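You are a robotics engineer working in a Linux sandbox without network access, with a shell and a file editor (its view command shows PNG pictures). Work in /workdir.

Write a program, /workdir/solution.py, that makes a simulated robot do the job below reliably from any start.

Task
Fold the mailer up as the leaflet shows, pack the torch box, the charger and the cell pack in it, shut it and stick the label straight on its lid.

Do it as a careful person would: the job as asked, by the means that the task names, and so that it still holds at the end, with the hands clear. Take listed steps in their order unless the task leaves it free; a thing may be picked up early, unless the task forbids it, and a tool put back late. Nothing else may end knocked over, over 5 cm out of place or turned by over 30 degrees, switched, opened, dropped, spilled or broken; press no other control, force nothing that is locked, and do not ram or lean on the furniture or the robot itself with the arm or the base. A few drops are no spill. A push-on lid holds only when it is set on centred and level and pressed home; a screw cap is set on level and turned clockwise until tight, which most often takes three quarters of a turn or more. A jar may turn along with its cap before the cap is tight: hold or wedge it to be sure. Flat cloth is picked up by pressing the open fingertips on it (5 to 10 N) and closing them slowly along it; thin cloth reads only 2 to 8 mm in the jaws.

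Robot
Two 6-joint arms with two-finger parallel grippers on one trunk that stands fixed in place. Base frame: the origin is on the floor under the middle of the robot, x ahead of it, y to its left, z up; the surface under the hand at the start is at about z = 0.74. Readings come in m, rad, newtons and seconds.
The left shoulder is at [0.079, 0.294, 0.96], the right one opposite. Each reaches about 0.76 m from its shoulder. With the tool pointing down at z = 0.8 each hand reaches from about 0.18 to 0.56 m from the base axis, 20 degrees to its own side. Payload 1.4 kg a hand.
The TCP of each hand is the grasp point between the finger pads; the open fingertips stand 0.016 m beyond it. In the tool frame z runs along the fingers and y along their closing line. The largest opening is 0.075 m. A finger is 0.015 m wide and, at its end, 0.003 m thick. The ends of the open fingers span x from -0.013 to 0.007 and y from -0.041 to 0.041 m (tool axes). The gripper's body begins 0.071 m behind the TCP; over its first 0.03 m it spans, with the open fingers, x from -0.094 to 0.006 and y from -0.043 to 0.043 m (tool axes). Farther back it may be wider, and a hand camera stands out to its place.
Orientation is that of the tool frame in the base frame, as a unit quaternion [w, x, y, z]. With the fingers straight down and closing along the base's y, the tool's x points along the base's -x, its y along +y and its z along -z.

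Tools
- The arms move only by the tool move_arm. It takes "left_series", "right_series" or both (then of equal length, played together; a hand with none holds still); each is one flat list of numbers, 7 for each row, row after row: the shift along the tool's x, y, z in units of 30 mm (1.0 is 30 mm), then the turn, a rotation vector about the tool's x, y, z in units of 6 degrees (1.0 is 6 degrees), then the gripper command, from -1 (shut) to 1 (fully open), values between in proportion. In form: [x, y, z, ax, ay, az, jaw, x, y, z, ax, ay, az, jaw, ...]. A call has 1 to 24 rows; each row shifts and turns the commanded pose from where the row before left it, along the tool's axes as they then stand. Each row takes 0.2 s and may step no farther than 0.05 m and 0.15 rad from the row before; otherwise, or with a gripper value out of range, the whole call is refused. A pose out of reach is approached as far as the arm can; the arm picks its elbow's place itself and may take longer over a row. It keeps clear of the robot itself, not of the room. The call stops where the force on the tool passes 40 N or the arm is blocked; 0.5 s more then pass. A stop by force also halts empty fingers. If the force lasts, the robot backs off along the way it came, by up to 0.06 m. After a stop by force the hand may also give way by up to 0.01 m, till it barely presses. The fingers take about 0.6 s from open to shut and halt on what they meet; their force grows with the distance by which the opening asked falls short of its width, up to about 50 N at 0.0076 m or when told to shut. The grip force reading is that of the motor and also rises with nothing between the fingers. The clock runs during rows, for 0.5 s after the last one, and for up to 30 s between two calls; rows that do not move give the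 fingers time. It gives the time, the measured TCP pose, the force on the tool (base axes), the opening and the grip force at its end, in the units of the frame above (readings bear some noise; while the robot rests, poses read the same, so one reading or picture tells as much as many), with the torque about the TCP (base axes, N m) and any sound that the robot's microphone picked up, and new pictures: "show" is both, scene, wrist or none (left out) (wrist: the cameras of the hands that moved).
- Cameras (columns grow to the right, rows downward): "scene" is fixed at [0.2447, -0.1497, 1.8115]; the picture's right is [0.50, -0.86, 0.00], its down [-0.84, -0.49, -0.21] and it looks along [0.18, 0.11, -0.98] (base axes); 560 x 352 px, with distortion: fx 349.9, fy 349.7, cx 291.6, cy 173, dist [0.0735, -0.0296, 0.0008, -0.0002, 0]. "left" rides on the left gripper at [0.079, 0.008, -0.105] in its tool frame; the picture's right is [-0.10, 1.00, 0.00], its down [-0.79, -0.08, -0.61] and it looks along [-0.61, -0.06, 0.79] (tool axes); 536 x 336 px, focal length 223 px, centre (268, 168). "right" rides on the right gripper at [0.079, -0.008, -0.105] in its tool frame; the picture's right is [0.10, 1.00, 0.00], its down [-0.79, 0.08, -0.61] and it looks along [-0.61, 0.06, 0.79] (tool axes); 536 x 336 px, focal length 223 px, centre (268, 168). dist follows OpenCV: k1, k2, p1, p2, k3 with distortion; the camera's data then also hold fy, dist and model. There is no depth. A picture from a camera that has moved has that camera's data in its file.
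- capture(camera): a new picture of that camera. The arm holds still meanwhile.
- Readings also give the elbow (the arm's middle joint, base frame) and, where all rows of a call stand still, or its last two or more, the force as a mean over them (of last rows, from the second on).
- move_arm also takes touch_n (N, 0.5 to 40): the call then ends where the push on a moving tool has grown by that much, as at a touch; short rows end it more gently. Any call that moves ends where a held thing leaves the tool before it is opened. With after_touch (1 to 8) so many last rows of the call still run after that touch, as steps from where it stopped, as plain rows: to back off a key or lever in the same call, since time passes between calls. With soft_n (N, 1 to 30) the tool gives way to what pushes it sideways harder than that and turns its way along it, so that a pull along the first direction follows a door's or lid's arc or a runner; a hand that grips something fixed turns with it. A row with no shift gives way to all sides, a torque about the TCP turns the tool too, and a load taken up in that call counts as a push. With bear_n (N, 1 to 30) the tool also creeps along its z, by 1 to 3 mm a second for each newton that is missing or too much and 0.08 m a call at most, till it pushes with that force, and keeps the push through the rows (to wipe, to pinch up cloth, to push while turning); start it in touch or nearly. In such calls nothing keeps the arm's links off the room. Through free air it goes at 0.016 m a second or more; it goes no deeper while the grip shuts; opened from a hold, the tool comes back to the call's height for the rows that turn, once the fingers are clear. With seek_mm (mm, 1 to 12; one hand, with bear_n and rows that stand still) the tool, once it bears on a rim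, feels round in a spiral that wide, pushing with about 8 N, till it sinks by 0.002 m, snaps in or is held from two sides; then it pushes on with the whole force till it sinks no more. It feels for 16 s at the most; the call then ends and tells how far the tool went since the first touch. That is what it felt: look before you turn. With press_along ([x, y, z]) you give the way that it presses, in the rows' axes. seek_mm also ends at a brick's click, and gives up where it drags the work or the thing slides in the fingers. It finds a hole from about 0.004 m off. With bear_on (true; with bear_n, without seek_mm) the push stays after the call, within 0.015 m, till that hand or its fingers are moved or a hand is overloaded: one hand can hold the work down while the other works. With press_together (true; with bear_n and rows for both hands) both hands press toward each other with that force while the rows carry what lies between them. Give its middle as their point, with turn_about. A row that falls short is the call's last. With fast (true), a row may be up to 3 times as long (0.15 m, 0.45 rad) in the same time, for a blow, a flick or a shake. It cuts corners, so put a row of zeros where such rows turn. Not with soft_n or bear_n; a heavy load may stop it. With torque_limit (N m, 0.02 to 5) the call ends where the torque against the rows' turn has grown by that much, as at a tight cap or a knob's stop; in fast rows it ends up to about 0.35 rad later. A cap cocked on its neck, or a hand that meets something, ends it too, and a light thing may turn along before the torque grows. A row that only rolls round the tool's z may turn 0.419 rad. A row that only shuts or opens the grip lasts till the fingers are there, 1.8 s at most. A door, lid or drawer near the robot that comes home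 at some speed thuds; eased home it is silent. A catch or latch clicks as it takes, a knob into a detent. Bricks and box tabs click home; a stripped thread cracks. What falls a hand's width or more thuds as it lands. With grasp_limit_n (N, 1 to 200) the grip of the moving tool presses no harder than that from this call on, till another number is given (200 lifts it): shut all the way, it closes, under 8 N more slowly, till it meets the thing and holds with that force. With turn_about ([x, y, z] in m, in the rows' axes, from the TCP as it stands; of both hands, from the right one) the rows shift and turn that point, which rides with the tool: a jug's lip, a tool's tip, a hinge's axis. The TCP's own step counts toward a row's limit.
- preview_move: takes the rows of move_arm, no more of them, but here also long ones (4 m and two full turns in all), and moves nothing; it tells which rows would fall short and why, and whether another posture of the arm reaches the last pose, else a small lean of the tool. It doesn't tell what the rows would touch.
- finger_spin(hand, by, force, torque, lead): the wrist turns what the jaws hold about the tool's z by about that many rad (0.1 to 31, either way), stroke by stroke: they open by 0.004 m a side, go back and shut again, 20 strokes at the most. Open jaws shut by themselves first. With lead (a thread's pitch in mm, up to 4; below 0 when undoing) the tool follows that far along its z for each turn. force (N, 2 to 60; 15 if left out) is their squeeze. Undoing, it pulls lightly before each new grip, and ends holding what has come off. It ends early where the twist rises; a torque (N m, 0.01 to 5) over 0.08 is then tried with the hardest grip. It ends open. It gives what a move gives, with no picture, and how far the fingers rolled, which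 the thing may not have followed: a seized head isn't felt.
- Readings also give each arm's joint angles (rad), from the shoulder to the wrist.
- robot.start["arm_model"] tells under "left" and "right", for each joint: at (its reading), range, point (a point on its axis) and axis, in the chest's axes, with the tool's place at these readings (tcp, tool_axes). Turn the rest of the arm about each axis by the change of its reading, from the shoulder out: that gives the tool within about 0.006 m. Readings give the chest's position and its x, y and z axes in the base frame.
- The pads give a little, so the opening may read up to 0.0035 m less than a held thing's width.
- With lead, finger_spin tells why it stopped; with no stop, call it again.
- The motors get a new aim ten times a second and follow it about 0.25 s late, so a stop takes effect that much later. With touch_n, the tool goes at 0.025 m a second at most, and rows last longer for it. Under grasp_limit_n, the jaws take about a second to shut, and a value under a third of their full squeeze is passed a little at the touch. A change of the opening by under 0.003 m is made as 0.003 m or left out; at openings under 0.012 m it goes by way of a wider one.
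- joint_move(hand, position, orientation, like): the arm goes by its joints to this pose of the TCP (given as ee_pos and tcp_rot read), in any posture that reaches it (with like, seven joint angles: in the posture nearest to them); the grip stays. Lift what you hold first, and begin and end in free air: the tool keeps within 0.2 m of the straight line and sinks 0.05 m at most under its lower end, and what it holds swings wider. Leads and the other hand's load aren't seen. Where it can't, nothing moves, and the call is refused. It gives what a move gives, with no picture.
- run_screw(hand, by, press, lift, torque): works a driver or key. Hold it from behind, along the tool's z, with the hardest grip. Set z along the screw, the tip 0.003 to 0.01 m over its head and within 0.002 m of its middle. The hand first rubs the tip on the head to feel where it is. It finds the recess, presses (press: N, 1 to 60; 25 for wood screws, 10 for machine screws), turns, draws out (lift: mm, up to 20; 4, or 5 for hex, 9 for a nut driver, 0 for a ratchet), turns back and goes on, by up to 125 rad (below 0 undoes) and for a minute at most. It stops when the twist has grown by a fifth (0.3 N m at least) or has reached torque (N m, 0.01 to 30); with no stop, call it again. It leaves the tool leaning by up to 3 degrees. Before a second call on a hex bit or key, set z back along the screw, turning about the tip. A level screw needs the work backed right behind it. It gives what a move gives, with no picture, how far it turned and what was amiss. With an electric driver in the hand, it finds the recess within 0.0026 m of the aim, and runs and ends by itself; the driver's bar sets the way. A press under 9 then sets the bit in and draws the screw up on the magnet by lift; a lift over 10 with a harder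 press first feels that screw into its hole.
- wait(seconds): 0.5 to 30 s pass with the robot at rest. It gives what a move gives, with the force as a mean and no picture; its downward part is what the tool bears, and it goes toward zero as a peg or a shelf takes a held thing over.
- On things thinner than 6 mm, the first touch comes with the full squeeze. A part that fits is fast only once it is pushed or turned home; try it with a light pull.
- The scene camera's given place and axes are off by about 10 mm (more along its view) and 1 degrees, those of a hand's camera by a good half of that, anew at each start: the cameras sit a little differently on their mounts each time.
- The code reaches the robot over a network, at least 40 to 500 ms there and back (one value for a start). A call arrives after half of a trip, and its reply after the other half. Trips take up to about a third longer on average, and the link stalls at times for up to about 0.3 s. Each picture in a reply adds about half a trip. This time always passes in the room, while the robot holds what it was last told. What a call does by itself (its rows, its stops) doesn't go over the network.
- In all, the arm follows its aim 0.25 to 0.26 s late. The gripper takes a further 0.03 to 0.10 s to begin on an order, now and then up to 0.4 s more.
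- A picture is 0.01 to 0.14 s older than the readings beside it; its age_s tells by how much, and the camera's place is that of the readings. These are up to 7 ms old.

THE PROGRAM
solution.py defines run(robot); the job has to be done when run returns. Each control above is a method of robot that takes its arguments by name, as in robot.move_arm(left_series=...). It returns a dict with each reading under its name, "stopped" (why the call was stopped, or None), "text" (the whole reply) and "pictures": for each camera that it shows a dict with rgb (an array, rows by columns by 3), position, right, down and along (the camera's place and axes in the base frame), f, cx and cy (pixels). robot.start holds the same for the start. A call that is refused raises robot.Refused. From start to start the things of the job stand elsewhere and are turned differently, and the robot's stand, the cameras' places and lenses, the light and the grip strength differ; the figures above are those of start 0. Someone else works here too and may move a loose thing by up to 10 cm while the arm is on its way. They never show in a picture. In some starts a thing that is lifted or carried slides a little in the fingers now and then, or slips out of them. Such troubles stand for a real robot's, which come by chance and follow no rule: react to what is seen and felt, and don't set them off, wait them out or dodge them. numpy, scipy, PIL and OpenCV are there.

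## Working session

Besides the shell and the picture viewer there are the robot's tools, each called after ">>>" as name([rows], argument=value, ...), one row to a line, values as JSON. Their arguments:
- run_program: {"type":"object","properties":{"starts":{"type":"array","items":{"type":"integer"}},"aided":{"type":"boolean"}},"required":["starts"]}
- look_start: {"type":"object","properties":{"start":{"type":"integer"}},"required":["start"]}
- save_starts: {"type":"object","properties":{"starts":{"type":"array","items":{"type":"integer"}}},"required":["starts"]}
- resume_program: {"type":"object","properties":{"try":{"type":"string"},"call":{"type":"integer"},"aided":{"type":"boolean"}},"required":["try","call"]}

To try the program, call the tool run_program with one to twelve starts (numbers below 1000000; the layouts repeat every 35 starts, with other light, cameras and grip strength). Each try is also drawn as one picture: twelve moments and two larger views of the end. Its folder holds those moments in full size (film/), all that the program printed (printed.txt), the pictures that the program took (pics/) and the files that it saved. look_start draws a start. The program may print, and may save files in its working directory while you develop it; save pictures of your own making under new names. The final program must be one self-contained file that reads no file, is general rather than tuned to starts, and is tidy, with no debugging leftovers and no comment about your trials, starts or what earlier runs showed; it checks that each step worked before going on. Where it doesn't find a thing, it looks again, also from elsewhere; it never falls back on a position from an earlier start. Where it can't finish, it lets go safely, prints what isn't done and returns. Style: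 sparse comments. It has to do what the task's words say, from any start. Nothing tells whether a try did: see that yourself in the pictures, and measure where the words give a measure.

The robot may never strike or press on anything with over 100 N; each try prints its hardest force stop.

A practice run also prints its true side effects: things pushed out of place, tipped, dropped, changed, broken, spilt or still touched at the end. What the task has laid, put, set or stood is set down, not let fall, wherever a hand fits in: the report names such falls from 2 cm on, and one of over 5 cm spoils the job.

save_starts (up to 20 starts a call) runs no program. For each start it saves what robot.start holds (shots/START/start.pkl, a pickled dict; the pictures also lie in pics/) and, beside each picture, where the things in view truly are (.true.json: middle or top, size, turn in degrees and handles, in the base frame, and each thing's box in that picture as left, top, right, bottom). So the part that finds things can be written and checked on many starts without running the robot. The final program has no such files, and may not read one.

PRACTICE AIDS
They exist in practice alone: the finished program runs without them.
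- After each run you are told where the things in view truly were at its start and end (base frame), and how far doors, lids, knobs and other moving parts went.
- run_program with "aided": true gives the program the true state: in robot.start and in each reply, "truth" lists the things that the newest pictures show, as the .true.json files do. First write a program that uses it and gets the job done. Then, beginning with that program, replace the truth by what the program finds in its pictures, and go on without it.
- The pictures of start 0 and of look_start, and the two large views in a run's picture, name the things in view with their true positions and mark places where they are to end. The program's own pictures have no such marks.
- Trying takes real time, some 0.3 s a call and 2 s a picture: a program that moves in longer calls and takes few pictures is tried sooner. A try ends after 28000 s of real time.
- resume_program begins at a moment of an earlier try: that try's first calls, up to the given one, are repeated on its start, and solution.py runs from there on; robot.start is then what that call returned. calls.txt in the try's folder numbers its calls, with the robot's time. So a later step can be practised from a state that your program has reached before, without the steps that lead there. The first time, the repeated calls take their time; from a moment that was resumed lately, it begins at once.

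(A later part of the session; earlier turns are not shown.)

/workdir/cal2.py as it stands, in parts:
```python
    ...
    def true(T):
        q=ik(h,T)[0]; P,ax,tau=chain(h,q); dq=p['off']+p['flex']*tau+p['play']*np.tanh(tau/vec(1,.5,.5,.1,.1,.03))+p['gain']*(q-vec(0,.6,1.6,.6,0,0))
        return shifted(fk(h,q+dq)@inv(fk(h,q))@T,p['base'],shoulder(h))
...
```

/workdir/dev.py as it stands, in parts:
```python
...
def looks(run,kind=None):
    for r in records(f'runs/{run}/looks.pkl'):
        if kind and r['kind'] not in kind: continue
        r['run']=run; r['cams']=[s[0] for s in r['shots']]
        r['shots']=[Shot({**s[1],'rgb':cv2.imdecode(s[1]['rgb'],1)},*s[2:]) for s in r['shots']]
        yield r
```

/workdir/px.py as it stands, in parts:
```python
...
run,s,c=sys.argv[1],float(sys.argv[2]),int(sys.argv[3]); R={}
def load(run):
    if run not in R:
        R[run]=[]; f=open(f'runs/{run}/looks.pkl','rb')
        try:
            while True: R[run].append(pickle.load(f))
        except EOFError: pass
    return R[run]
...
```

```bash
cd /workdir && cat job2.py
```

```text
    def fetch(self):
        """Brings the open box back to where it is packed and shut."""
        self.until('take hold of the box', lambda: self.holder == L, lambda: self.hold_front(L))
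        self.carry('packing')
        self.let_go(L, 0.034)
        for hand in HANDS:
            self.stand_off(hand)
        self.look()

    def astray(self):
        return spread(self.M, self.sites['packing']) > 0.045

    def pack(self, name, u, shove=0):
        """Sets an item on the mailer's floor at u, after sliding it there by `shove` to make room (mm)."""
        if self.astray():
            self.fetch()
        margin, hand, G = self.best_grasp(name, [self.find(name)], grasps((35, 30, 40)))
        if margin < 0.002:
            self.park(name, card_balls(self.M, self.angle) + [0, 0, 0, 0.03])
            _, hand, G = self.best_grasp(name, [self.things[name]], grasps((35, 30, 40)))
        held = self.pick(hand, name, G)
        if held is None:
            return
        place = lambda u: self.M @ flat(u / 1000, 0.005, np.pi * (G[1, 0] > 0), 0.003)
        try:
            self.lift(hand)
            self.approach(**{hand: lambda: (raised(place(u + shove) @ held, 0.08), 0)})
            self.settle(hand, raised(place(u + shove) @ held, 0.08))
            self.go(hand, raised(self.cmd[hand], -0.068), step=0.015)
            if shove:
                self.go(hand, frame(-self.M[:3, 0] * shove / 1000) @ self.cmd[hand], step=0.008)
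            self.go(hand, raised(self.cmd[hand], -0.015), step=0.005, rest=1)
            self.say('put', hand)  #d
            self.release(hand, name, place(u), 0.085)
            self.record('packed', CAMERAS, name=name)  #d
            self.say('at', self.true_place(name))  #d
            self.packed.append(name)
        except Slipped:
            self.lose(hand, name)
        self.stand_off(hand)

    def riding(self, panel, G, **angles):
        """The pose G, given for the upright lid, carried along with `panel`."""
        return self.M @ fold({**self.angle, **angles})[panel] @ inv(fold({'B': 90})[panel]) @ inv(self.M) @ G

    def grip_edge(self, hand, panel, G, jaw):
        """Takes a panel of the standing lid from above, with fingers that never lean toward the robot."""
        def pose(rise=0):
            T = self.riding(panel, G)
            back = max(0.03 - T[:3, 2] @ self.M[:3, 1], 0)
            return about(apply(T, TIP), self.M[:3, 0] * back) @ T @ frame(-EZ * rise)
        self.travel(hand, pose(0.055), jaw)
        self.look(**{name: (self.angle[name], 6) for name in ('lid', panel)})
        self.go(hand, [pose(0.05), pose()], step=0.02)
        self.go(hand, (pose(), 0), rest=6, grasp_limit_n=32)
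        self.say('grip', hand)  #d
        if not self.holds(hand, 0.003, 0.002):
            self.let_go(hand, jaw, 0.055)
            self.look(**{name: (self.angle[name], 12) for name in ('lid', panel)})
            return False
        return True

    def bend_wing(self, hand):
        """Gives a wing a first bend, by its top edge."""
        name, G = 'w' + hand[0].upper(), lambda: self.at(hand, -124, 61.5, 146, (0, 30, 0))
        pose = lambda wing, rise=0: self.riding(name, G(), B=90, lid=0, **{name: wing}) @ frame(-EZ * rise)
        if self.grip_edge(hand, name, G(), 0.05):
            self.go(hand, [pose(w) for w in (35, 50, 70, 85, 102, 80, 55) if self.reach(hand, pose(w)) > 0.003], step=0.012)
            self.say('bent', hand)  #d
            self.go(hand, [(pose(*a), 0.025) for a in ((55,), (54,), (53,), (52, 0.06))], step=0.02)
            self.follow()
            self.look(lid=(0, 6), **{name: (47, 10)})
            self.say('wing')  #d

    def pinch_wing(self, hand):
        """Sweeps a wing in from the side and pinches it against the lid, so that it stays square to it."""
        def pose(wing, r, behind, force=0, jaw=None):
            jaw = r * np.sin(rad(wing)) + behind + 3 if jaw is None else jaw
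            p = self.on_panel('lid', -92 - r * np.cos(rad(wing)), 195, -behind)
            return self.at(hand, *p, (0, 57, self.angle['B'] + self.angle['lid'] - 90), max(jaw, 6) / 2, (force, 0, 0)), jaw / 1000

        def sweep(*way, **options):
            brace = [self.bracing(level, EX * SIDE[hand] * 0.6 * a[3]) for a in way]
            self.insist(**{hand: [pose(*a) for a in way], self.holder: brace}, **options)
            self.say(way[-1][0], hand)  #d
        level = self.cmd[self.holder]
        self.travel(hand, *pose(14, 62, 10))
        sweep((25, 38, 10, 0), (50, 36, 10, 1), (70, 38, 9, 3), step=0.008)
        sweep((90, 42, 8, 4), (115, 44, 5, 4), step=0.008)
        sweep((135, 44, 2, 3), step=0.008)
        sweep((150, 40, 0, 2), (165, 37, 0, 1), (175, 36, 0, 0, 0), step=0.002, rest=4, grasp_limit_n=30)
        self.insist(**{hand: [pose(*a) for a in ((160, 38, 2), (135, 44, 6), (100, 42, 9), (70, 45, 10), (35, 66, 12))]}, step=0.008)
        self.follow()
        self.look(lid=(self.angle['lid'], 6), **{'w' + hand[0].upper(): (88, 8)})
        self.say('wing')  #d

    def backstop(self, u=-45, v=68, z=35):
        return self.at(R, u, v, z, (90, 4 + (v - 68) / 2, -38))

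    def back_up(self):
        """Sets a finger behind the back wall."""
        if not self.backed:
            self.travel(R, self.backstop(-75, 90, 45), 0)
            self.go(R, [self.backstop(v=78), self.backstop()], step=0.015)
            self.backed = True

    def back_off(self):
        if self.backed:
            self.go(R, [self.backstop(v=82), self.backstop(-90, 90, 70)], step=0.02)
            self.backed = False

    def bend_tuck(self):
        """Bends the tuck flap forward by its edge, and the lid back under it."""
        G = lambda: self.at(L, -10, 61.5, 214, (0, 47, 0))
        grasp = lambda turn, lid, rise=0: self.riding('tuck', G(), B=90, lid=lid, tuck=turn - lid) @ frame(-EZ * rise)
        if not self.grip_edge(L, 'tuck', G(), 0.06):
            return
        level, way = self.cmd[R], [(40, -13, 2), (55, -20, 3), (68, -26, 3.5), (77, -30, 3.5), (85, -32, 3.5)]
        way = [(self.pushing(L, grasp(*a), self.M[:3, 1] * force), force) for *a, force in way if self.reach(L, grasp(*a)) > 0.004]
        self.insist(left=[T for T, _ in way], right=[self.bracing(level, EY * 0.6 * force) for _, force in way], step=0.012)
        self.say('turned', len(way), L)  #d
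        self.insist(left=[grasp(66, -15), grasp(62, 2)], right=level, step=0.012)
        self.go(L, [(grasp(62, 2), 0.03)] * 2 + [grasp(60, 2, 0.055)], step=0.02)
        self.follow()
        self.look(lid=(0, 8), tuck=(58, 10))
        self.mark('tuck')  #d

    def astride(self, lid, depth, jaw, behind=0, tilt=0, force=0, along=0):
        """The left hand over the lid's edge; its rear finger lies `depth` mm down the lid."""
        p = self.on_panel('lid', 6, 244 - depth, -behind, B=90, lid=lid)
        return self.at(L, *p, (0, 59, lid - tilt), max(jaw, 6) / 2, (0, along * 0.3, -force - along)), jaw / 1000

    def vee(self, lid, force):
        return self.astride(lid, 45, 50, 0, 28, force)

    def take_lid(self):
        """Folds the tuck flap over until flap and lid lie between the fingers; true if they do."""
        _, v, z = self.on_panel('tuck', 0, 282, 0, tuck=min(self.angle['tuck'], 70))
        front = lambda v, z: self.at(L, 8, v, z, (8, 60, -24), -29)
        self.travel(L, front(v, z + 28), 0.058)
        self.go(L, [front(v, z + 8), front(min(v - 3, 14), 192)], step=0.008)
        self.say('landed', L)  #d
        self.go(L, self.astride(17, 17, 56, 0, 40, 1), step=0.008, rest=1)
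        self.say('behind', L)  #d
        for way in ([(25, 54, 37, 2.5), (33, 52, 33, 4)], [(40, 50, 30, 4.5)]):
            self.insist(left=[self.astride(16, depth, jaw, 0, tilt, along=force) for depth, jaw, tilt, force in way], step=0.006)
            self.say(way[-1][0], L)  #d
        for force in (3, 4.5, 6, 7.5):
            self.insist(left=self.vee(14, force), step=0.005, rest=1)
            _, ahead, high = apply(inv(self.M) @ self.pose(L), TIP) - apply(inv(self.M) @ self.vee(14, 0)[0], TIP)
            self.say('vee', ahead, high, L)  #d
            if high < 0.006:
                break
        self.look(lid=(14, 6), tuck=(116, 12))  #d
        return abs(ahead) < 0.02 and high < 0.014

    def shut_lid(self):
        """Holds lid and tuck flap between the fingers, and brings them down into the box."""
        self.let_go(R, 0.026)
        self.back_up()
        self.say('backed', R)  #d
        if not self.take_lid():
            self.insist(left=[self.vee(12, 0), self.astride(10, 30, 70, 10, 22), self.astride(6, -70, 70, 15, 10)], step=0.015)
            self.look(shift=12, lid=(8, 8), tuck=(60, 15))
            return
        for way in ([(20, 3), (28, 4), (40, 4)], [(54, 4), (68, 5)]):
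            self.insist(left=[self.vee(*a) for a in way], step=0.01)
            self.say('lowered', way[-1][0], L)  #d
        for jaw, tilt in ((52, 39), (54, 50), (60, 60), (72, 66)):
            self.insist(left=self.astride(71, 48, jaw, 0, tilt, 6), step=0.006)
        self.say('tilted', L)  #d
        self.press_lid()

    def press_lid(self, force=16):
        self.go(L, [self.astride(90, 48, 72, 0, 85, f) for f in (6, force)], step=0.008, rest=3)
        self.say('pressed', L)  #d
        self.go(L, [self.astride(90, 48, 72, 10, 85), self.astride(90, 48, 72, 70, 85)], step=0.015)
        self.look(lid=(88, 8), tuck=(92, 3), wL=(90, 2), wR=(90, 2))
        self.say('shut')  #d

    def lid_step(self):
        if self.angle['lid'] > 60:
            self.travel(L, *self.astride(self.angle['lid'], 48, 72, 30, self.angle['lid'] - 5))
            return self.press_lid(22)
        hand = R if self.angle['wR'] < 80 else L
        wing = self.angle['w' + hand[0].upper()]
        self.back_off()
        self.steady(OTHER[hand], -27, 40, 47)
        self.carry('packing')
        if wing < 32:
            self.bend_wing(hand)
        elif wing < 80:
            self.pinch_wing(hand)
        elif self.angle['tuck'] < 48:
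            self.bend_tuck()
        else:
            self.shut_lid()

    def label_grip(self, P, style, bend, pitch, jaw=0, back=0):
        """The pose whose lower finger lies under a near corner of a label at P, turned up by `bend`."""
        corner, lean = style
        b, p, turn = rad(bend), rad(pitch), ori(90 - 90 * corner, lean, corner * (90 - pitch))
        tip = vec(30 * corner, -16 - 31.7 * np.cos(b), 31.7 * np.sin(b)) + (13 - back) * vec(0, np.cos(p), -np.sin(p))
        return P @ frame((tip + jaw / 2 * vec(0, np.sin(p), np.cos(p))) / 1000 - turn @ TIP, turn), jaw / 1000

    def label_place(self, style):
        return self.M @ frame([0.015 if style[0] < 0 else 0, 0.002, 0.0645])

    def laying(self, style, slope, rise=0, back=0):
        """The held label slopes down to its far edge, which lies on the lid."""
        P = self.label_place(style)
        tilt = about(apply(P, [0, 0.0475, 0]), -P[:3, 0] * rad(slope))
        return raised(tilt @ self.label_grip(P, style, 22 - slope, 22 - slope, 0, back)[0], rise / 1000)

    def label_ways(self):
        """For each style of grip: the margin with which it takes the label, its pitch, and how far it can turn the label up."""
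        P = self.things['feeder'] @ LABEL_ON_FEEDER

        def ease(style, pitch, top):
            way = [(-14, pitch, 45, 70), (-14, pitch, 45), (pitch, pitch, 0), (top, top, 0), (top, top, 0, 50)]
            margin = min(0.03, *(self.reach(R, self.label_grip(P, style, *a)[0]) for a in way))
            return margin - 1e-4 * (abs(style[1] - 10) + abs(pitch - 35) + 4 * (88 - top) + 10 * style[0] + 10)
        styles = [(corner, lean) for corner in (-1, 1) for lean in range(-20, 35, 10)]
        return {s: max((ease(s, p, t), p, t) for p in (25, 35, 45, 55, 65, 72) for t in (88, 80, 72)) for s in styles}

    def label_margins(self, ways):
        """A function that tells each style's margin for a place of the box."""
        poses = {s: [inv(self.M) @ self.laying(s, *a) for a in ((22, 40), (2, 6, 30))] for s in sorted(ways, key=ways.get)[-7:]}
        return lambda M: {s: min(ways[s][0], *(self.reach(R, M @ T) for T in some)) + 0.1 * ways[s][0] for s, some in poses.items()}

    def take_label(self):
        """Takes the label's free edge between the fingers and peels it up off the feeder."""
        label = lambda: self.things['feeder'] @ LABEL_ON_FEEDER
        self.find('feeder')
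        ways = self.label_ways()
        margins = self.label_margins(ways)(self.M)
        style = max(margins, key=margins.get)
        _, pitch, top = ways[style]
        self.say('label', style, pitch, top, margins[style])  #d
        at = lambda *a: self.label_grip(label(), style, *a)
        jaw = min(18 + 13 * np.tan(rad(pitch)) + 12 / np.cos(rad(pitch)), 75)
        self.until('get at the label', lambda: self.hover(R, 'feeder', at(-14, pitch, jaw)[0], jaw / 1000), lambda: None)
        self.go(R, at(-14, pitch, jaw, 30), step=0.015)
        self.settle(R, at(-14, pitch, jaw, 30)[0])
        off = self.cmd[R] @ inv(at(-14, pitch, jaw, 30)[0])
        shifted = lambda *way: [(off @ T, w) for T, w in (at(*a) for a in way)]
        self.go(R, shifted((-14, pitch, jaw)), step=0.01, rest=1)
        self.say('under', apply(inv(label()) @ self.pose(R), TIP) * 1000, apply(inv(label()) @ at(-14, pitch, jaw)[0], TIP) * 1000, self.label_state())  #d
        self.go(R, shifted(*[(b, pitch, jaw) for b in np.linspace(0, pitch, 4)]), step=0.005, rest=1)
        self.go(R, shifted(*[(pitch, pitch, w) for w in np.linspace(jaw, 0, 7)]), step=0.005, rest=3, grasp_limit_n=40)
        self.record('label', CAMERAS)  #d
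        self.say('gripped', self.width(R), self.label_state())  #d
        for p, force in [(p, f) for p in (60, 72, 80, 88) for f in (3, 6) if pitch <= p <= top]:
            way = label()[:3, :3] @ vec(0, -np.cos(rad(p)), np.sin(rad(p)))
            self.go(R, forcing(R, off @ at(p, p)[0], way * force, TIP), step=0.008, rest=2)
            gone = (apply(self.pose(R), TIP) - apply(at(p, p)[0], TIP)) @ way
            self.say('peel', p, force, gone, self.robot.truth.get('label', {}).get('tilt'))  #d
            if gone > 0.01:
                break
        self.go(R, raised(self.pose(R), 0.07), step=0.008)
        self.record('label', CAMERAS)  #d
        self.say(self.label_state())  #d
        return style

    def lay_label(self, style):
        """Lays the label on from its far edge, pins it with the other hand, lets go and presses it down all over."""
        def press(u, v, z, force=0):
            u, v, _ = apply(inv(self.M) @ self.label_place(style), [u / 1000, v / 1000, 0]) * 1000
            return self.at(L, u, v, z, (90, 5, -28), 0, (0, 0, -force))
        sheet = vec(*[[u, v, 0, 0.008] for u in (-0.045, 0, 0.045) for v in (-0.045, 0, 0.045)])
        self.load[R] = placed(inv(self.label_grip(np.eye(4), style, 0, 0)[0]), sheet)
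        self.approach(left=lambda: (self.at(L, -120, -40, 200, (0, 30, 0)), 0), right=lambda: (self.laying(style, 22, 40), 0))
        self.settle(R, self.laying(style, 22, 40))
        off = self.cmd[R] @ inv(self.laying(style, 22, 40))
        self.go(R, off @ self.laying(style, 22, 15), step=0.01)
        self.record('label', CAMERAS)  #d
        self.say(self.label_state())  #d
        self.go(R, [off @ self.laying(style, a) for a in (22, 15, 8, 2)], step=0.004, rest=2)
        self.say(self.label_state())  #d
        self.load[R] = NOTHING
        self.travel(L, press(-25, 28, 100))
        self.go(L, [press(-25, 28, 75), press(-25, 28, 64), press(-25, 28, 64, 10)], step=0.008, rest=2)
        self.go(R, (off @ self.laying(style, 2, 6), 0.014), rest=3)
        self.go(R, [off @ self.laying(style, 2, *a) for a in ((3, 28), (45, 30))], step=0.006)
        self.go(L, [press(-25, 28, 64), press(-25, 28, 80)], step=0.01)
        self.stand_off(R)
        self.say(self.label_state())  #d
        for u, v in ((0, 32), (32, 32), (32, 0), (0, 0), (-32, 0), (-32, -32), (0, -32), (32, -32)):
            self.go(L, [press(u, v, 80), press(u, v, 64), press(u, v, 64, 10), press(u, v, 64, 10), press(u, v, 64), press(u, v, 80)], step=0.012)
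        self.stand_off(L)
        self.record('label', CAMERAS)  #d
        self.say(self.label_state())  #d

    def prepare(self):
        margins = self.label_margins(self.label_ways())
        self.plan(lambda M: max(margins(M).values()))

    def finish(self):
        self.fetch()
        self.packed, self.backed = [], False
        for name, u, shove in (('torch box', -36, 0), ('charger', -10, 25), ('cell pack', 37, 0)):
            self.until('pack the ' + name, lambda: name in self.packed, lambda: self.pack(name, u, shove), 5)
        self.mark('packed')  #d
        self.until('shut the lid', lambda: self.angle['lid'] > 84, self.lid_step, 14)
        self.back_off()
        self.stand_off(L)
        self.mark('shut')  #d
        self.lay_label(self.take_label())
        self.mark('label')  #d
```

```bash
cd /workdir && for d in runs/105_start*; do echo $d; grep '^==' $d/log.txt | cut -c1-70 | tr '\n' ';' | sed 's/== //g'; echo; done; nproc; cat pe.py; cat mk.sh lg.sh ll.sh
```

```text
runs/105_start10
survey #10 t=21 real=43 cpu=3;parked #44 t=90 real=203 cpu=16;back #118 t=206 real=517 cpu=23;front #139 t=253 real=627 cpu=26;ears #180 t=335 real=997 cpu=29;upright #197 t=369 real=1123 cpu=31;left #225 t=422 real=1326 cpu=33;right #260 t=487 real=1591 cpu=37;packed #357 t=640 real=1897 cpu=47;
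runs/105_start11
survey #13 t=20 real=43 cpu=4;parked #68 t=111 real=240 cpu=17;back #186 t=261 real=649 cpu=30;front #207 t=303 real=747 cpu=33;ears #249 t=376 real=1053 cpu=36;upright #275 t=418 real=1193 cpu=39;left #312 t=495 real=1549 cpu=41;right #347 t=553 real=1757 cpu=45;packed #430 t=665 real=2010 cpu=54;
runs/105_start12
survey #10 t=19 real=34 cpu=4;parked #43 t=75 real=154 cpu=15;back #132 t=190 real=456 cpu=24;front #152 t=233 real=570 cpu=29;ears #200 t=320 real=918 cpu=33;upright #216 t=347 real=1028 cpu=35;left #252 t=425 real=1317 cpu=38;right #286 t=480 real=1523 cpu=41;packed #375 t=596 real=1782 cpu=50;
runs/105_start17
survey #10 t=23 real=48 cpu=4;parked #46 t=96 real=208 cpu=15;back #161 t=269 real=655 cpu=29;front #183 t=321 real=781 cpu=32;ears #225 t=407 real=1137 cpu=35;upright #242 t=442 real=1283 cpu=37;left #269 t=493 real=1496 cpu=39;right #305 t=562 real=1767 cpu=42;packed #391 t=714 real=2082 cpu=51;
runs/105_start2
survey #13 t=22 real=46 cpu=4;parked #57 t=109 real=236 cpu=18;back #133 t=226 real=555 cpu=25;front #155 t=272 real=666 cpu=28;ears #198 t=352 real=1006 cpu=31;upright #215 t=382 real=1116 cpu=33;left #301 t=580 real=1947 cpu=37;right #336 t=643 real=2176 cpu=41;packed #424 t=779 real=2445 cpu=50;
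runs/105_start21
survey #10 t=19 real=36 cpu=3;parked #45 t=81 real=172 cpu=17;back #132 t=201 real=489 cpu=25;front #153 t=243 real=602 cpu=28;ears #192 t=313 real=900 cpu=32;upright #217 t=353 real=1066 cpu=35;left #413 t=812 real=2830 cpu=44;right #448 t=867 real=3006 cpu=47;packed #561 t=1020 real=3230 cpu=58;
runs/105_start30
survey #64 t=156 real=268 cpu=15;parked #115 t=251 real=456 cpu=29;back #185 t=369 real=752 cpu=36;front #206 t=420 real=890 cpu=39;
runs/105_start31
survey #14 t=22 real=45 cpu=4;parked #81 t=144 real=303 cpu=20;back #151 t=243 real=580 cpu=26;front #173 t=290 real=688 cpu=31;
runs/105_start4
survey #13 t=25 real=45 cpu=3;parked #66 t=132 real=267 cpu=18;back #265 t=426 real=1033 cpu=43;front #287 t=477 real=1136 cpu=46;ears #335 t=584 real=1622 cpu=51;
runs/105_start6
survey #66 t=155 real=270 cpu=16;parked #109 t=239 real=432 cpu=31;back #311 t=524 real=1151 cpu=56;front #332 t=570 real=1250 cpu=58;ears #371 t=648 real=1579 cpu=61;upright #388 t=679 real=1715 cpu=63;left #416 t=732 real=1899 cpu=65;right #452 t=798 real=2136 cpu=68;packed #538 t=936 real=2390 cpu=77;
runs/105_start7
survey #10 t=23 real=48 cpu=4;parked #29 t=66 real=152 cpu=14;back #146 t=248 real=605 cpu=27;front #166 t=296 real=712 cpu=29;ears #205 t=377 real=1071 cpu=32;upright #221 t=410 real=1182 cpu=34;left #252 t=480 real=1452 cpu=36;right #287 t=550 real=1725 cpu=39;packed #371 t=701 real=2034 cpu=48;
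runs/105_start9
survey #13 t=21 real=42 cpu=3;parked #54 t=90 real=201 cpu=17;back #128 t=194 real=473 cpu=24;front #149 t=240 real=593 cpu=29;ears #187 t=311 real=916 cpu=33;upright #212 t=354 real=1095 cpu=35;left #244 t=413 real=1339 cpu=38;right #279 t=473 real=1595 cpu=41;
2
# perception harness: loads the recorded looks with their truth
exec(open('dev.py').read())
SHORT=eval(open('devh.py').read().split('SHORT=')[1].split('\n')[0])
def gauge_of(run):
    for n in ('survey','parked','back'):
        if os.path.exists(f'runs/{run}/ck_{n}.pkl'): return pickle.load(open(f'runs/{run}/ck_{n}.pkl','rb'))[2]['gauge']
def truth_of(r,g):
    t=r['truth']; m=t.get('mailer'); angle={v:t['mailer '+k]['now'] for k,v in SHORT.items() if 'mailer '+k in t}
    if not m: return None,angle
    angle['floor']=m['tilt']
    return g@flat(*m['centre'][:2],rad(m['yaw']))@frame(-EY*.0615*(1-np.cos(rad(m['tilt'])))),angle
def cases(run,kinds=('look',),want=lambda r:True):
    g=gauge_of(run)
    for r in records(f'runs/{run}/looks.pkl'):
        if r['kind'] not in kinds: continue
        r['tM'],r['ta']=truth_of(r,g); r['g']=g; r['run']=run
        if not want(r): continue
        r['cams']=[s[0] for s in r['shots']]
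        r['shots']=[Shot({**s[1],'rgb':cv2.imdecode(s[1]['rgb'],1)},*s[2:]) for s in r['shots']]
        yield r
def runs(*pre): return sorted(os.path.basename(os.path.dirname(f)) for p in pre for f in glob.glob(f'runs/{p}*/looks.pkl'))
#!/bin/bash
cat "$@" > solution.py && python -c "import ast;ast.parse(open('solution.py').read())" && echo built
#!/bin/bash
# lg.sh RUN FROM [TO] : compact log
grep -vE "site |parking|^  File|^    [a-z~^ ]" runs/$1/log.txt | sed -n "/$2/,/${3:-NEVER}/p" | sed -E 's/ \(1 is at the shoulder\)//; s/; the commanded pose is now the measured one//' | cut -c1-${W:-170}
#!/bin/bash
# ll.sh RUN FROM TO : log without the settled hinges
W=400 ./lg.sh $1 "$2" "$3" | sed -E 's/ e[LR][FB]=(8[5-9]|9[0-4])\b//g; s/ F=(8[7-9]|9[0-2])\b//; s/ [LR]o=(89|90|91)\b//g' | if [ -n "$LID" ]; then sed -E 's/ [LR]i=(9[0-9]|10[0-6])\b//g; s/ [LR]t=(7[4-9]|8[0-9]|90)\b//g; s/ B=(8[8-9]|9[0-2])\b//; s/ [LR][oit][+-][0-9]+//g; s/ e[LR][FB][+-][0-9]+//g'; else cat; fi | cut -c1-${C:-150}
```

```bash
cd /workdir && cat runs/109_start7/log.txt | cut -c1-170 | tail -22; cat runs/109_start1/log.txt | cut -c1-170 | tail -19;  cat runs/109_start12/log.txt | cut -c1-170 | tail -19
```

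```text
#8 found charger (391 352 -23) off -4 1 -1 | = (445 86 -103)
#8 found cell pack (396 -454 -18) off -4 1 -3 | = (445 86 -103)
#10 site packing (420 10 -90) 6.092e-11 0.02662 0 0.02596 | = (445 86 -103)
#10 label (-1, 10) 35 72 0.02596 | = (445 86 -103)
#14 hover feeder (663 -400 -96) off 0 6 1 | = (445 86 -103)
#17 under tip -31 -16.8 4.4 F 0 -1 1 w42.0 c 0 0 0 in tool 36 -6 26 tilt 0 yaw 0 z [-1, 1] 
#18 bent tip -31 -12.7 21.6 F 0 -0 -1 w42.0 c -0 1 7 in tool 37 4 30 tilt 0 yaw 0 z [-1, 14] 
#19 shut tip -30 -24.3 10.6 F -0 1 0 w0.0 c -0 1 9 in tool 36 -13 32 tilt 0 yaw 0 z [-1, 19] 
#21 turn 53.5 tip -30 -20.7 13.3 F 0 0 1 w0.0 c -0 1 13 in tool 35 -17 24 tilt 0 yaw 0 z [-1, 26] 
#22 turn 72.0 tip -31 -15.9 15.7 F 1 -6 -1 w0.0 c -0 1 15 in tool 35 -16 16 tilt 0 yaw 0 z [-1, 31] 
#23 up 4 tip -30 -16.2 16.7 F 1 -3 -1 w0.0 c 1 1 15 in tool 35 -16 17 tilt 0 yaw 0 z [-1, 31] 
#24 up 8 tip -30 -16.7 17.9 F -1 -3 -1 w0.0 c 1 1 15 in tool 35 -16 19 tilt 0 yaw 0 z [-1, 31] 
#25 up 12 tip -31 -16.9 18.5 F 2 -7 -3 w0.0 c 1 1 15 in tool 36 -16 19 tilt 0 yaw 0 z [-1, 31] 
#26 up 16 tip -30 -16.7 19.3 F -0 -1 -6 w0.0 c 1 1 15 in tool 35 -16 20 tilt 0 yaw 0 z [-1, 31] 
#27 up 20 tip -31 -16.7 20.0 F 1 4 -6 w0.0 c 1 1 15 in tool 36 -15 20 tilt 0 yaw 0 z [-1, 31] 
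#28 up 25 tip -30 -16.6 20.3 F -1 3 -8 w0.0 c 1 1 15 in tool 36 -15 21 tilt 0 yaw 0 z [-1, 31] 
#29 up 30 tip -30 -17.0 20.5 F 0 -0 -11 w0.0 c 1 1 15 in tool 35 -16 21 tilt 0 yaw 0 z [-1, 31] 
#30 up 40 tip -29 -16.8 21.3 F 0 -4 -11 w0.0 c 1 0 15 in tool 35 -14 21 tilt 0 yaw 0 z [-1, 31] 
#31 up 50 tip -30 -18.2 22.0 F 1 0 -15 w0.0 c 2 -1 15 in tool 36 -15 21 tilt 0 yaw 0 z [-1, 31] 
#32 up 65 tip -29 -16.7 28.5 F 1 12 -15 w0.0 c 2 0 19 in tool 36 -13 24 tilt 2 yaw 1 z [2, 36] 
#33 up 80 tip -30 -19.7 35.7 F 0 4 -16 w0.0 c 1 -3 24 in tool 37 -13 25 tilt 6 yaw 1 z [5, 44] 
#36 end tip -30 -19.7 35.7 F 0 4 -16 w0.0 c 1 -3 24 in tool 37 -13 25 tilt 6 yaw 1 z [5, 44] 
#17 ROUTE r 0.007076 tip 396 -137 190 F 0 1 -0 w48.0 | = (411 55 -83)
#21 hover feeder (489 -364 -75) off -2 5 3 | = (411 55 -83)
#24 under tip -30 -17.5 0.1 F 0 0 -1 w48.0 c 0 -0 0 in tool 34 -11 27 tilt 0 yaw 0 z [-1, 1] 
#25 bent tip -30 -13.6 22.5 F -1 -4 1 w48.0 c 0 2 7 in tool 35 1 37 tilt 0 yaw 0 z [-1, 15] 
#26 shut tip -28 -25.7 13.7 F -2 -2 3 w0.0 c 1 4 11 in tool 33 -18 38 tilt 0 yaw 0 z [-1, 23] 
#28 turn 66.5 tip -29 -20.1 16.9 F -0 -0 1 w0.0 c 1 4 14 in tool 34 -20 28 tilt 0 yaw 0 z [-1, 30] 
#29 turn 88.0 tip -29 -14.4 18.1 F 1 -2 2 w0.0 c 1 4 16 in tool 33 -18 19 tilt 0 yaw 0 z [-1, 32] 
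#30 up 4 tip -29 -14.8 18.4 F 1 -2 -4 w0.0 c 1 4 16 in tool 33 -18 19 tilt 0 yaw 0 z [-1, 32] 
#31 up 8 tip -29 -15.5 19.0 F 1 -1 -6 w0.0 c 1 4 16 in tool 33 -19 19 tilt 0 yaw 0 z [-1, 32] 
#32 up 12 tip -29 -16.0 19.4 F 1 -1 -8 w0.0 c 1 4 16 in tool 33 -19 20 tilt 0 yaw 0 z [-1, 32] 
#33 up 16 tip -29 -16.0 19.6 F 2 -1 -10 w0.0 c 1 4 16 in tool 34 -19 20 tilt 0 yaw 0 z [-1, 32] 
#34 up 20 tip -29 -15.7 20.0 F 0 -3 -11 w0.0 c 1 4 16 in tool 33 -19 20 tilt 0 yaw 0 z [-1, 32] 
#35 up 25 tip -29 -15.4 21.2 F 1 -1 -13 w0.0 c 1 4 17 in tool 33 -19 20 tilt 0 yaw 0 z [0, 33] 
#36 up 30 tip -29 -13.4 24.6 F 2 1 -13 w0.0 c 1 6 19 in tool 34 -18 22 tilt 2 yaw 0 z [1, 36] 
#37 up 40 tip -29 -15.6 30.9 F 3 2 -13 w0.0 c 1 4 17 in tool 34 -19 29 tilt 0 yaw 0 z [-1, 34] 
#38 up 50 tip -32 -13.2 63.4 F -0 -0 -1 w0.0 c 4 0 34 in tool 40 -10 45 tilt 40 yaw -2 z [0, 69] 
#39 up 65 tip -32 -13.3 78.9 F 1 -0 -1 w0.0 c 4 -5 42 in tool 40 -5 53 tilt 58 yaw -3 z [0, 85] 
#40 up 80 tip -32 -12.7 93.7 F -0 2 0 w0.0 c 6 -15 55 in tool 41 5 54 tilt 91 yaw 2 z [1, 109] 
#43 end tip -32 -12.7 93.7 F -0 2 0 w0.0 c 5 -13 55 in tool 40 3 54 tilt 88 yaw 2 z [1, 109] 
#10 ROUTE r 0.009635 tip 347 129 197 F -0 1 0 w75.0 | = (386 -15 -125)
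#13 hover feeder (608 -402 -67) off 2 2 0 | = (386 -15 -125)
#16 under tip -29 -22.6 3.8 F -0 -1 1 w42.0 c 0 0 0 in tool 23 -10 45 tilt 0 yaw 0 z [-1, 1] 
#17 bent tip -29 -18.5 24.3 F -0 1 -1 w42.0 c 0 1 7 in tool 22 3 50 tilt 0 yaw 0 z [-1, 15] 
#18 shut tip -28 -32.1 13.2 F -4 -8 6 w0.2 c -0 2 9 in tool 18 -16 54 tilt 0 yaw 0 z [-1, 19] 
#20 turn 61.5 tip -28 -25.3 19.3 F -1 -2 1 w0.2 c 1 5 14 in tool 24 -24 44 tilt 0 yaw 0 z [-1, 28] 
#21 turn 88.0 tip -29 -16.7 21.3 F -1 -3 -0 w0.2 c 1 5 16 in tool 28 -22 32 tilt 0 yaw 0 z [-1, 32] 
#22 up 4 tip -28 -16.6 22.1 F -0 -2 -1 w0.2 c 1 5 16 in tool 28 -22 33 tilt 0 yaw 0 z [-1, 32] 
#23 up 8 tip -28 -17.0 22.9 F 1 -1 -4 w0.2 c 1 5 16 in tool 27 -22 33 tilt 0 yaw 0 z [-1, 32] 
#24 up 12 tip -29 -16.6 23.3 F -1 -2 -1 w0.2 c 1 5 16 in tool 28 -21 34 tilt 0 yaw 0 z [-1, 32] 
#25 up 16 tip -29 -16.9 24.0 F 1 -0 -5 w0.2 c 1 5 16 in tool 28 -22 34 tilt 0 yaw 0 z [-1, 32] 
#26 up 20 tip -29 -16.8 24.5 F -0 -0 -2 w0.2 c 1 5 16 in tool 28 -22 35 tilt 0 yaw 0 z [-1, 33] 
#27 up 25 tip -30 -16.6 26.3 F 1 -1 -2 w0.2 c 1 5 16 in tool 28 -21 36 tilt 0 yaw 0 z [-1, 33] 
#28 up 30 tip -30 -16.7 28.1 F -1 0 -2 w0.2 c 1 5 16 in tool 28 -22 38 tilt 0 yaw 0 z [-1, 33] 
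#29 up 40 tip -31 -16.8 31.5 F 0 0 -4 w0.2 c 1 5 16 in tool 28 -22 41 tilt 0 yaw 0 z [-1, 33] 
#30 up 50 tip -30 -13.4 65.3 F -1 -1 -0 w0.0 c 7 5 32 in tool 27 -17 60 tilt 36 yaw -4 z [0, 64] 
#31 up 65 tip -29 -14.3 78.4 F 2 4 -1 w0.0 c 7 2 38 in tool 23 -14 67 tilt 49 yaw -4 z [0, 77] 
#32 up 80 tip -30 -13.4 93.5 F -0 -2 -2 w0.0 c 6 -6 48 in tool 22 -6 71 tilt 71 yaw -4 z [0, 97] 
#35 end tip -30 -13.4 93.5 F -0 -2 -2 w0.0 c 5 -5 49 in tool 22 -6 70 tilt 72 yaw -3 z [0, 97] 
```

```bash
cd /workdir && for d in runs/109_start*; do echo -n "${d#runs/109_} "; grep -h ' label (' $d/log.txt | cut -d'|' -f1 | cut -d' ' -f3-6 | tr '\n' ' '; python - $d <<'E'
import sys,re
rows=[]
for l in open(sys.argv[1]+'/log.txt'):
    m=re.match(r'#\d+ (\w+) ?([\d.]*) tip (\S+) (\S+) (\S+) F (\S+) (\S+) (\S+) w\S+ c (\S+) (\S+) (\S+) .*tilt (\S+) yaw \S+ z \[(\S+), (\S+)\]',l)
    if m: rows.append(m.groups())
out=[]
for r in rows:
    if r[0] in('shut',): out.append('shut v%s z%s F%s,%s|'%(r[3],r[4],r[6],r[7]))
    if r[0]=='turn': t=r
out.append('turn v%s z%s cv%s top%s|'%(t[3],t[4],t[9],t[13]))
for r in rows:
    if r[0]=='up':
        out.append('%s:%s/%.0f'%(r[1],r[7],float(r[4])))
        if int(r[13])>40: break
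print(' '.join(out))
E
done
```

```text
start1 (-1, 0) 45 88 shut v-25.7 z13.7 F-2,3| turn v-14.4 z18.1 cv4 top32| 4:-4/18 8:-6/19 12:-8/19 16:-10/20 20:-11/20 25:-13/21 30:-13/25 40:-13/31 50:-1/63
start10 (-1, 0) 25 88 shut v-31.2 z9.6 F-2,3| turn v-16.6 z19.9 cv6 top33| 4:-1/21 8:-0/22 12:0/27 16:-0/30 20:-1/34
start11 (-1, -10) 72 88 shut v-22.2 z17.5 F0,3| turn v-16.9 z18.9 cv7 top32| 4:-1/20 8:-2/20 12:-8/22 16:-5/23 20:-2/28 25:-1/40
start12 (-1, -20) 35 88 shut v-32.1 z13.2 F-8,6| turn v-16.7 z21.3 cv5 top32| 4:-1/22 8:-4/23 12:-1/23 16:-5/24 20:-2/24 25:-2/26 30:-2/28 40:-4/32 50:-0/65
start17 (-1, 10) 35 88 shut v-30.5 z11.6 F-5,5| turn v-17.1 z19.6 cv0 top32| 4:-2/20 8:-2/21 12:-0/26 16:1/30
start2 (-1, 10) 35 88 shut v-28.8 z12.2 F0,2| turn v-14.2 z19.9 cv4 top32| 4:-2/21 8:-2/22 12:-2/23 16:-1/29 20:-0/33
start30 (-1, 30) 35 80 shut v-31.9 z12.2 F-1,1| turn v-20.1 z19.9 cv1 top32| 4:-2/20 8:-1/21 12:-3/22 16:-3/23 20:-7/23 25:-8/23 30:-9/23 40:-10/24 50:-2/44
start4 (-1, 10) 35 88 shut v-33.3 z11.6 F-3,3| turn v-18.4 z18.6 cv3 top32| 4:-2/19 8:-1/20 12:-1/22 16:-1/29
start6 (1, 0) 35 72 shut v-30.7 z14.2 F1,2| turn v-20.1 z20.9 cv4 top31| 4:-1/22 8:-1/23 12:-2/23 16:-2/29 20:-0/32 25:0/36
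start7 (-1, 10) 35 72 shut v-24.3 z10.6 F1,0| turn v-15.9 z15.7 cv1 top31| 4:-1/17 8:-1/18 12:-3/18 16:-6/19 20:-6/20 25:-8/20 30:-11/20 40:-11/21 50:-15/22 65:-15/28 80:-16/36
start8 (1, -10) 72 88 shut v-22.3 z16.9 F2,0| turn v-19.3 z17.6 cv0 top32| 4:-1/19 8:-1/21 12:-0/27 16:-2/31
start9 (-1, 10) 35 88 shut v-32.1 z11.3 F-1,2| turn v-17.2 z19.3 cv2 top32| 4:-0/21 8:-0/25 12:-1/28 16:-0/30
```

```bash
cd /workdir && for r in 104_start1 103_start8 103_start11 103_start12 103_start21 108_start10; do echo == $r; grep -hE "^#[0-9]+ (label|under|gripped|peel)" runs/$r/log.txt | cut -d'|' -f1 | cut -c1-110; done; grep -h -i label runs/109_start7/printed.txt | head; python - <<'E'
import json
d=json.load(open('/workdir/shots/7/pics/000_scene.true.json'))
for t in (d['things'] if isinstance(d,dict) else d):
    if 'label' in t['name']: print(t)
E
```

```text
== 104_start1
#525 label (-1, 0) 45 88 0.029 
#532 under [-31 -20 -0.194] [-30 -20.6 0.0988] label in tool [36.1 -11 26.7] on box (412 21 8) tilt 0 z [0.814
#537 gripped 0.0002 label in tool [35.5 -18 36.7] on box (413 25 8) tilt 0 z [0.814, 0.838] feeder [0.514, -0.
#538 peel 60 3 -0.001246 0 
#539 peel 60 6 -0.0006614 0 
#540 peel 72 3 -4.352e-05 0 
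#541 peel 72 6 0.0007727 0 
#542 peel 80 3 0.0007046 0 
#543 peel 80 6 0.00222 0 
#544 peel 88 3 0.002802 0 
#545 peel 88 6 0.004601 0 
#549 label in tool [32.3 1.43 54.1] on box (416 7 9) tilt 88 z [0.82, 0.915] feeder [0.514, -0.358, 0.777] 
#561 label in tool [33.8 4.77 51.5] on box (15 5 -3) tilt 33 z [0.805, 0.859] feeder [0.514, -0.358, 0.777] 
#562 label in tool [33.5 -12 51.6] on box (16 7 -0) tilt 2 z [0.805, 0.818] feeder [0.514, -0.358, 0.777] 
#570 label in tool [-110 384 138] on box (16 6 -0) tilt 2 z [0.802, 0.806] feeder [0.514, -0.358, 0.777] 
#582 label in tool [-110 383 141] on box (16 6 -0) tilt 2 z [0.802, 0.806] feeder [0.514, -0.358, 0.777] 
#582 label 
== 103_start8
#63 label (-1, -10) 45 88 -0.06675 
#79 under [-47.7 -29.7 46.5] [-30 -20.6 0.0988] label in tool [39.8 5.67 78.7] on box (471 4 5) tilt 0 z [0.81
#84 gripped 0 label in tool [37.2 8.37 93] on box (471 4 5) tilt 0 z [0.814, 0.816] feeder [0.353, -0.382, 0.7
#85 peel 60 3 0.04719 0 
#89 label in tool [44.2 42.5 253] on box (471 4 5) tilt 0 z [0.814, 0.816] feeder [0.353, -0.382, 0.777] 
== 103_start11
#69 label (1, 10) 35 88 0.029 
#75 under [29.4 -24.8 1.4] [30 -24.1 1.98] label in tool [36.6 11.6 29.5] on box (-3 -327 -44) tilt 0 z [0.814
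#80 gripped 0.0003 label in tool [39.1 14.3 34.8] on box (-3 -325 -44) tilt 0 z [0.814, 0.834] feeder [0.403, 
#81 peel 60 3 -0.001343 0 
#82 peel 60 6 -0.0005621 0 
#83 peel 72 3 0.002053 4 
#84 peel 72 6 0.003496 6 
#85 peel 80 3 0.002379 4 
#86 peel 80 6 0.004023 7 
#87 peel 88 3 0.002628 5 
#88 peel 88 6 0.004931 9 
#92 label in tool [44.1 -4.83 40.7] on box (-17 -336 -43) tilt 88 z [0.826, 0.926] feeder [0.403, -0.261, 0.77
== 103_start12
#61 label (-1, 10) 25 88 -0.03152 
#74 under [-36.2 -20.7 4.08] [-30 -27.1 3.74] label in tool [42.8 -6.83 30.1] on box (239 389 56) tilt 0 z [0.
#79 gripped 0.0002 label in tool [41 -14.1 36.8] on box (238 389 56) tilt 0 z [0.815, 0.831] feeder [0.6, -0.4
#82 peel 60 3 -0.004232 0 
#85 peel 60 6 0.00408 17 
#87 peel 72 3 0.003179 14 
#88 peel 72 6 0.005967 17 
#89 peel 80 3 0.006686 16 
#90 peel 80 6 0.01065 20 
#94 label in tool [38.1 1.9 44.2] on box (207 391 40) tilt 73 z [0.815, 0.929] feeder [0.6, -0.421, 0.777] 
== 103_start21
#62 label (1, 20) 35 88 0.028 
#69 under [29.5 -23.3 3.22] [30 -24.1 1.98] label in tool [36.3 10.7 26.3] on box (207 -173 -31) tilt 0 z [0.8
#74 gripped 0.0003 label in tool [42.1 14 31] on box (207 -173 -31) tilt 0 z [0.814, 0.834] feeder [0.589, -0.
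#75 peel 60 3 0.001979 0 
#76 peel 60 6 0.003213 0 
#77 peel 72 3 0.004488 0 
#78 peel 72 6 0.005936 0 
#79 peel 80 3 0.006134 0 
#80 peel 80 6 0.006624 0 
#81 peel 88 3 0.01268 11 
#85 label in tool [47 -3.9 42.8] on box (199 -185 -31) tilt 88 z [0.834, 0.929] feeder [0.589, -0.369, 0.777] 
== 108_start10
#459 label (-1, -10) 35 88 0.0308 
#466 under [-30 -24.2 1.37] [-30 -24.1 1.98] label in tool [29.4 -10.4 38.1] on box (309 138 28) tilt 0 z [0.8
#471 gripped 0.0005 label in tool [27.2 -14.5 46.4] on box (309 140 28) tilt 0 z [0.814, 0.834] feeder [0.575,
#472 peel 60 3 0.00196 2 
#473 peel 60 6 0.005183 7 
#474 peel 72 3 0.009974 0 
#475 peel 72 6 0.01141 0 
#479 label in tool [10.4 7.69 96.4] on box (307 149 26) tilt 0 z [0.815, 0.816] feeder [0.575, -0.256, 0.777] 
#492 label in tool [290 -30.5 244] on box (307 149 26) tilt 0 z [0.815, 0.816] feeder [0.575, -0.256, 0.777] 
#493 label in tool [291 -66.3 233] on box (307 149 26) tilt 0 z [0.815, 0.816] feeder [0.575, -0.256, 0.777] 
#501 label in tool [-245 92 135] on box (307 149 26) tilt 0 z [0.815, 0.816] feeder [0.575, -0.256, 0.777] 
#513 label in tool [-245 91.6 134] on box (307 149 26) tilt 0 z [0.815, 0.816] feeder [0.575, -0.256, 0.777] 
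#513 label 
{'name': 'label', 'centre': [0.649, -0.372, 0.815], 'size': [0.095, 0.095, 0.0], 'yaw': -94.0, 'tilt': 0, 'foot_top_z': [0.814, 0.816], 'box': [301, 78, 334, 107]}
```

```bash
cd /workdir && cat px.py; python - <<'E'
import pickle
for run in ('109_start7','109_start10'):
    f=open(f'/workdir/runs/{run}/looks.pkl','rb')
    while True:
        try: r=pickle.load(f)
        except EOFError: break
        print(run,r['kind'],r['call'],[s[0] for s in r['shots']])
E
```

```text
# px.py RUN scale cols CALL:cam ... -> v/a.png from looks.pkl
import sys,pickle,cv2,numpy as np
run,s,c=sys.argv[1],float(sys.argv[2]),int(sys.argv[3]); R={}
def load(run):
    if run not in R:
        R[run]=[]; f=open(f'runs/{run}/looks.pkl','rb')
        try:
            while True: R[run].append(pickle.load(f))
        except EOFError: pass
    return R[run]
ims=[]
for a in sys.argv[4:]:
    if a[0]=='@': run=a[1:]; continue
    n,cam=a.split(':'); r=min((r for r in load(run) if any(x[0][0]==cam[0] for x in r['shots'])),key=lambda r:abs(r['call']-int(n)))
    sh=[x for x in r['shots'] if x[0][0]==cam[0]][0]; im=cv2.imdecode(sh[1]['rgb'],1)[...,::-1]
    if cam[0]!='s': im=im[::-1,::-1]
    im=cv2.resize(np.ascontiguousarray(im),None,fx=s,fy=s,interpolation=cv2.INTER_CUBIC if s>1 else cv2.INTER_AREA)
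    cv2.putText(im,'%s %d %s'%(run,r['call'],sh[0]),(3,14),0,.5,(0,0,255),1); ims.append(im)
H=max(i.shape[0] for i in ims);W=max(i.shape[1] for i in ims)
ims=[cv2.copyMakeBorder(i,0,H-i.shape[0],0,W-i.shape[1],0) for i in ims]
while len(ims)%c: ims.append(ims[0]*0)
cv2.imwrite('v/a.png',np.vstack([np.hstack(ims[i:i+c]) for i in range(0,len(ims),c)]))
109_start7 survey 8 ['scene', 'left', 'right']
109_start7 hover 13 ['right']
109_start7 label 20 ['right']
109_start7 label 36 ['scene', 'left', 'right']
109_start10 survey 8 ['scene', 'left', 'right']
109_start10 hover 14 ['right']
109_start10 label 21 ['right']
109_start10 label 37 ['scene', 'left', 'right']
```

```bash
cd /workdir && python px.py 109_start7 1 2 20:r 36:r @109_start10 21:r 37:r @109_start1 27:r 43:r
```

```text
(no output)
```

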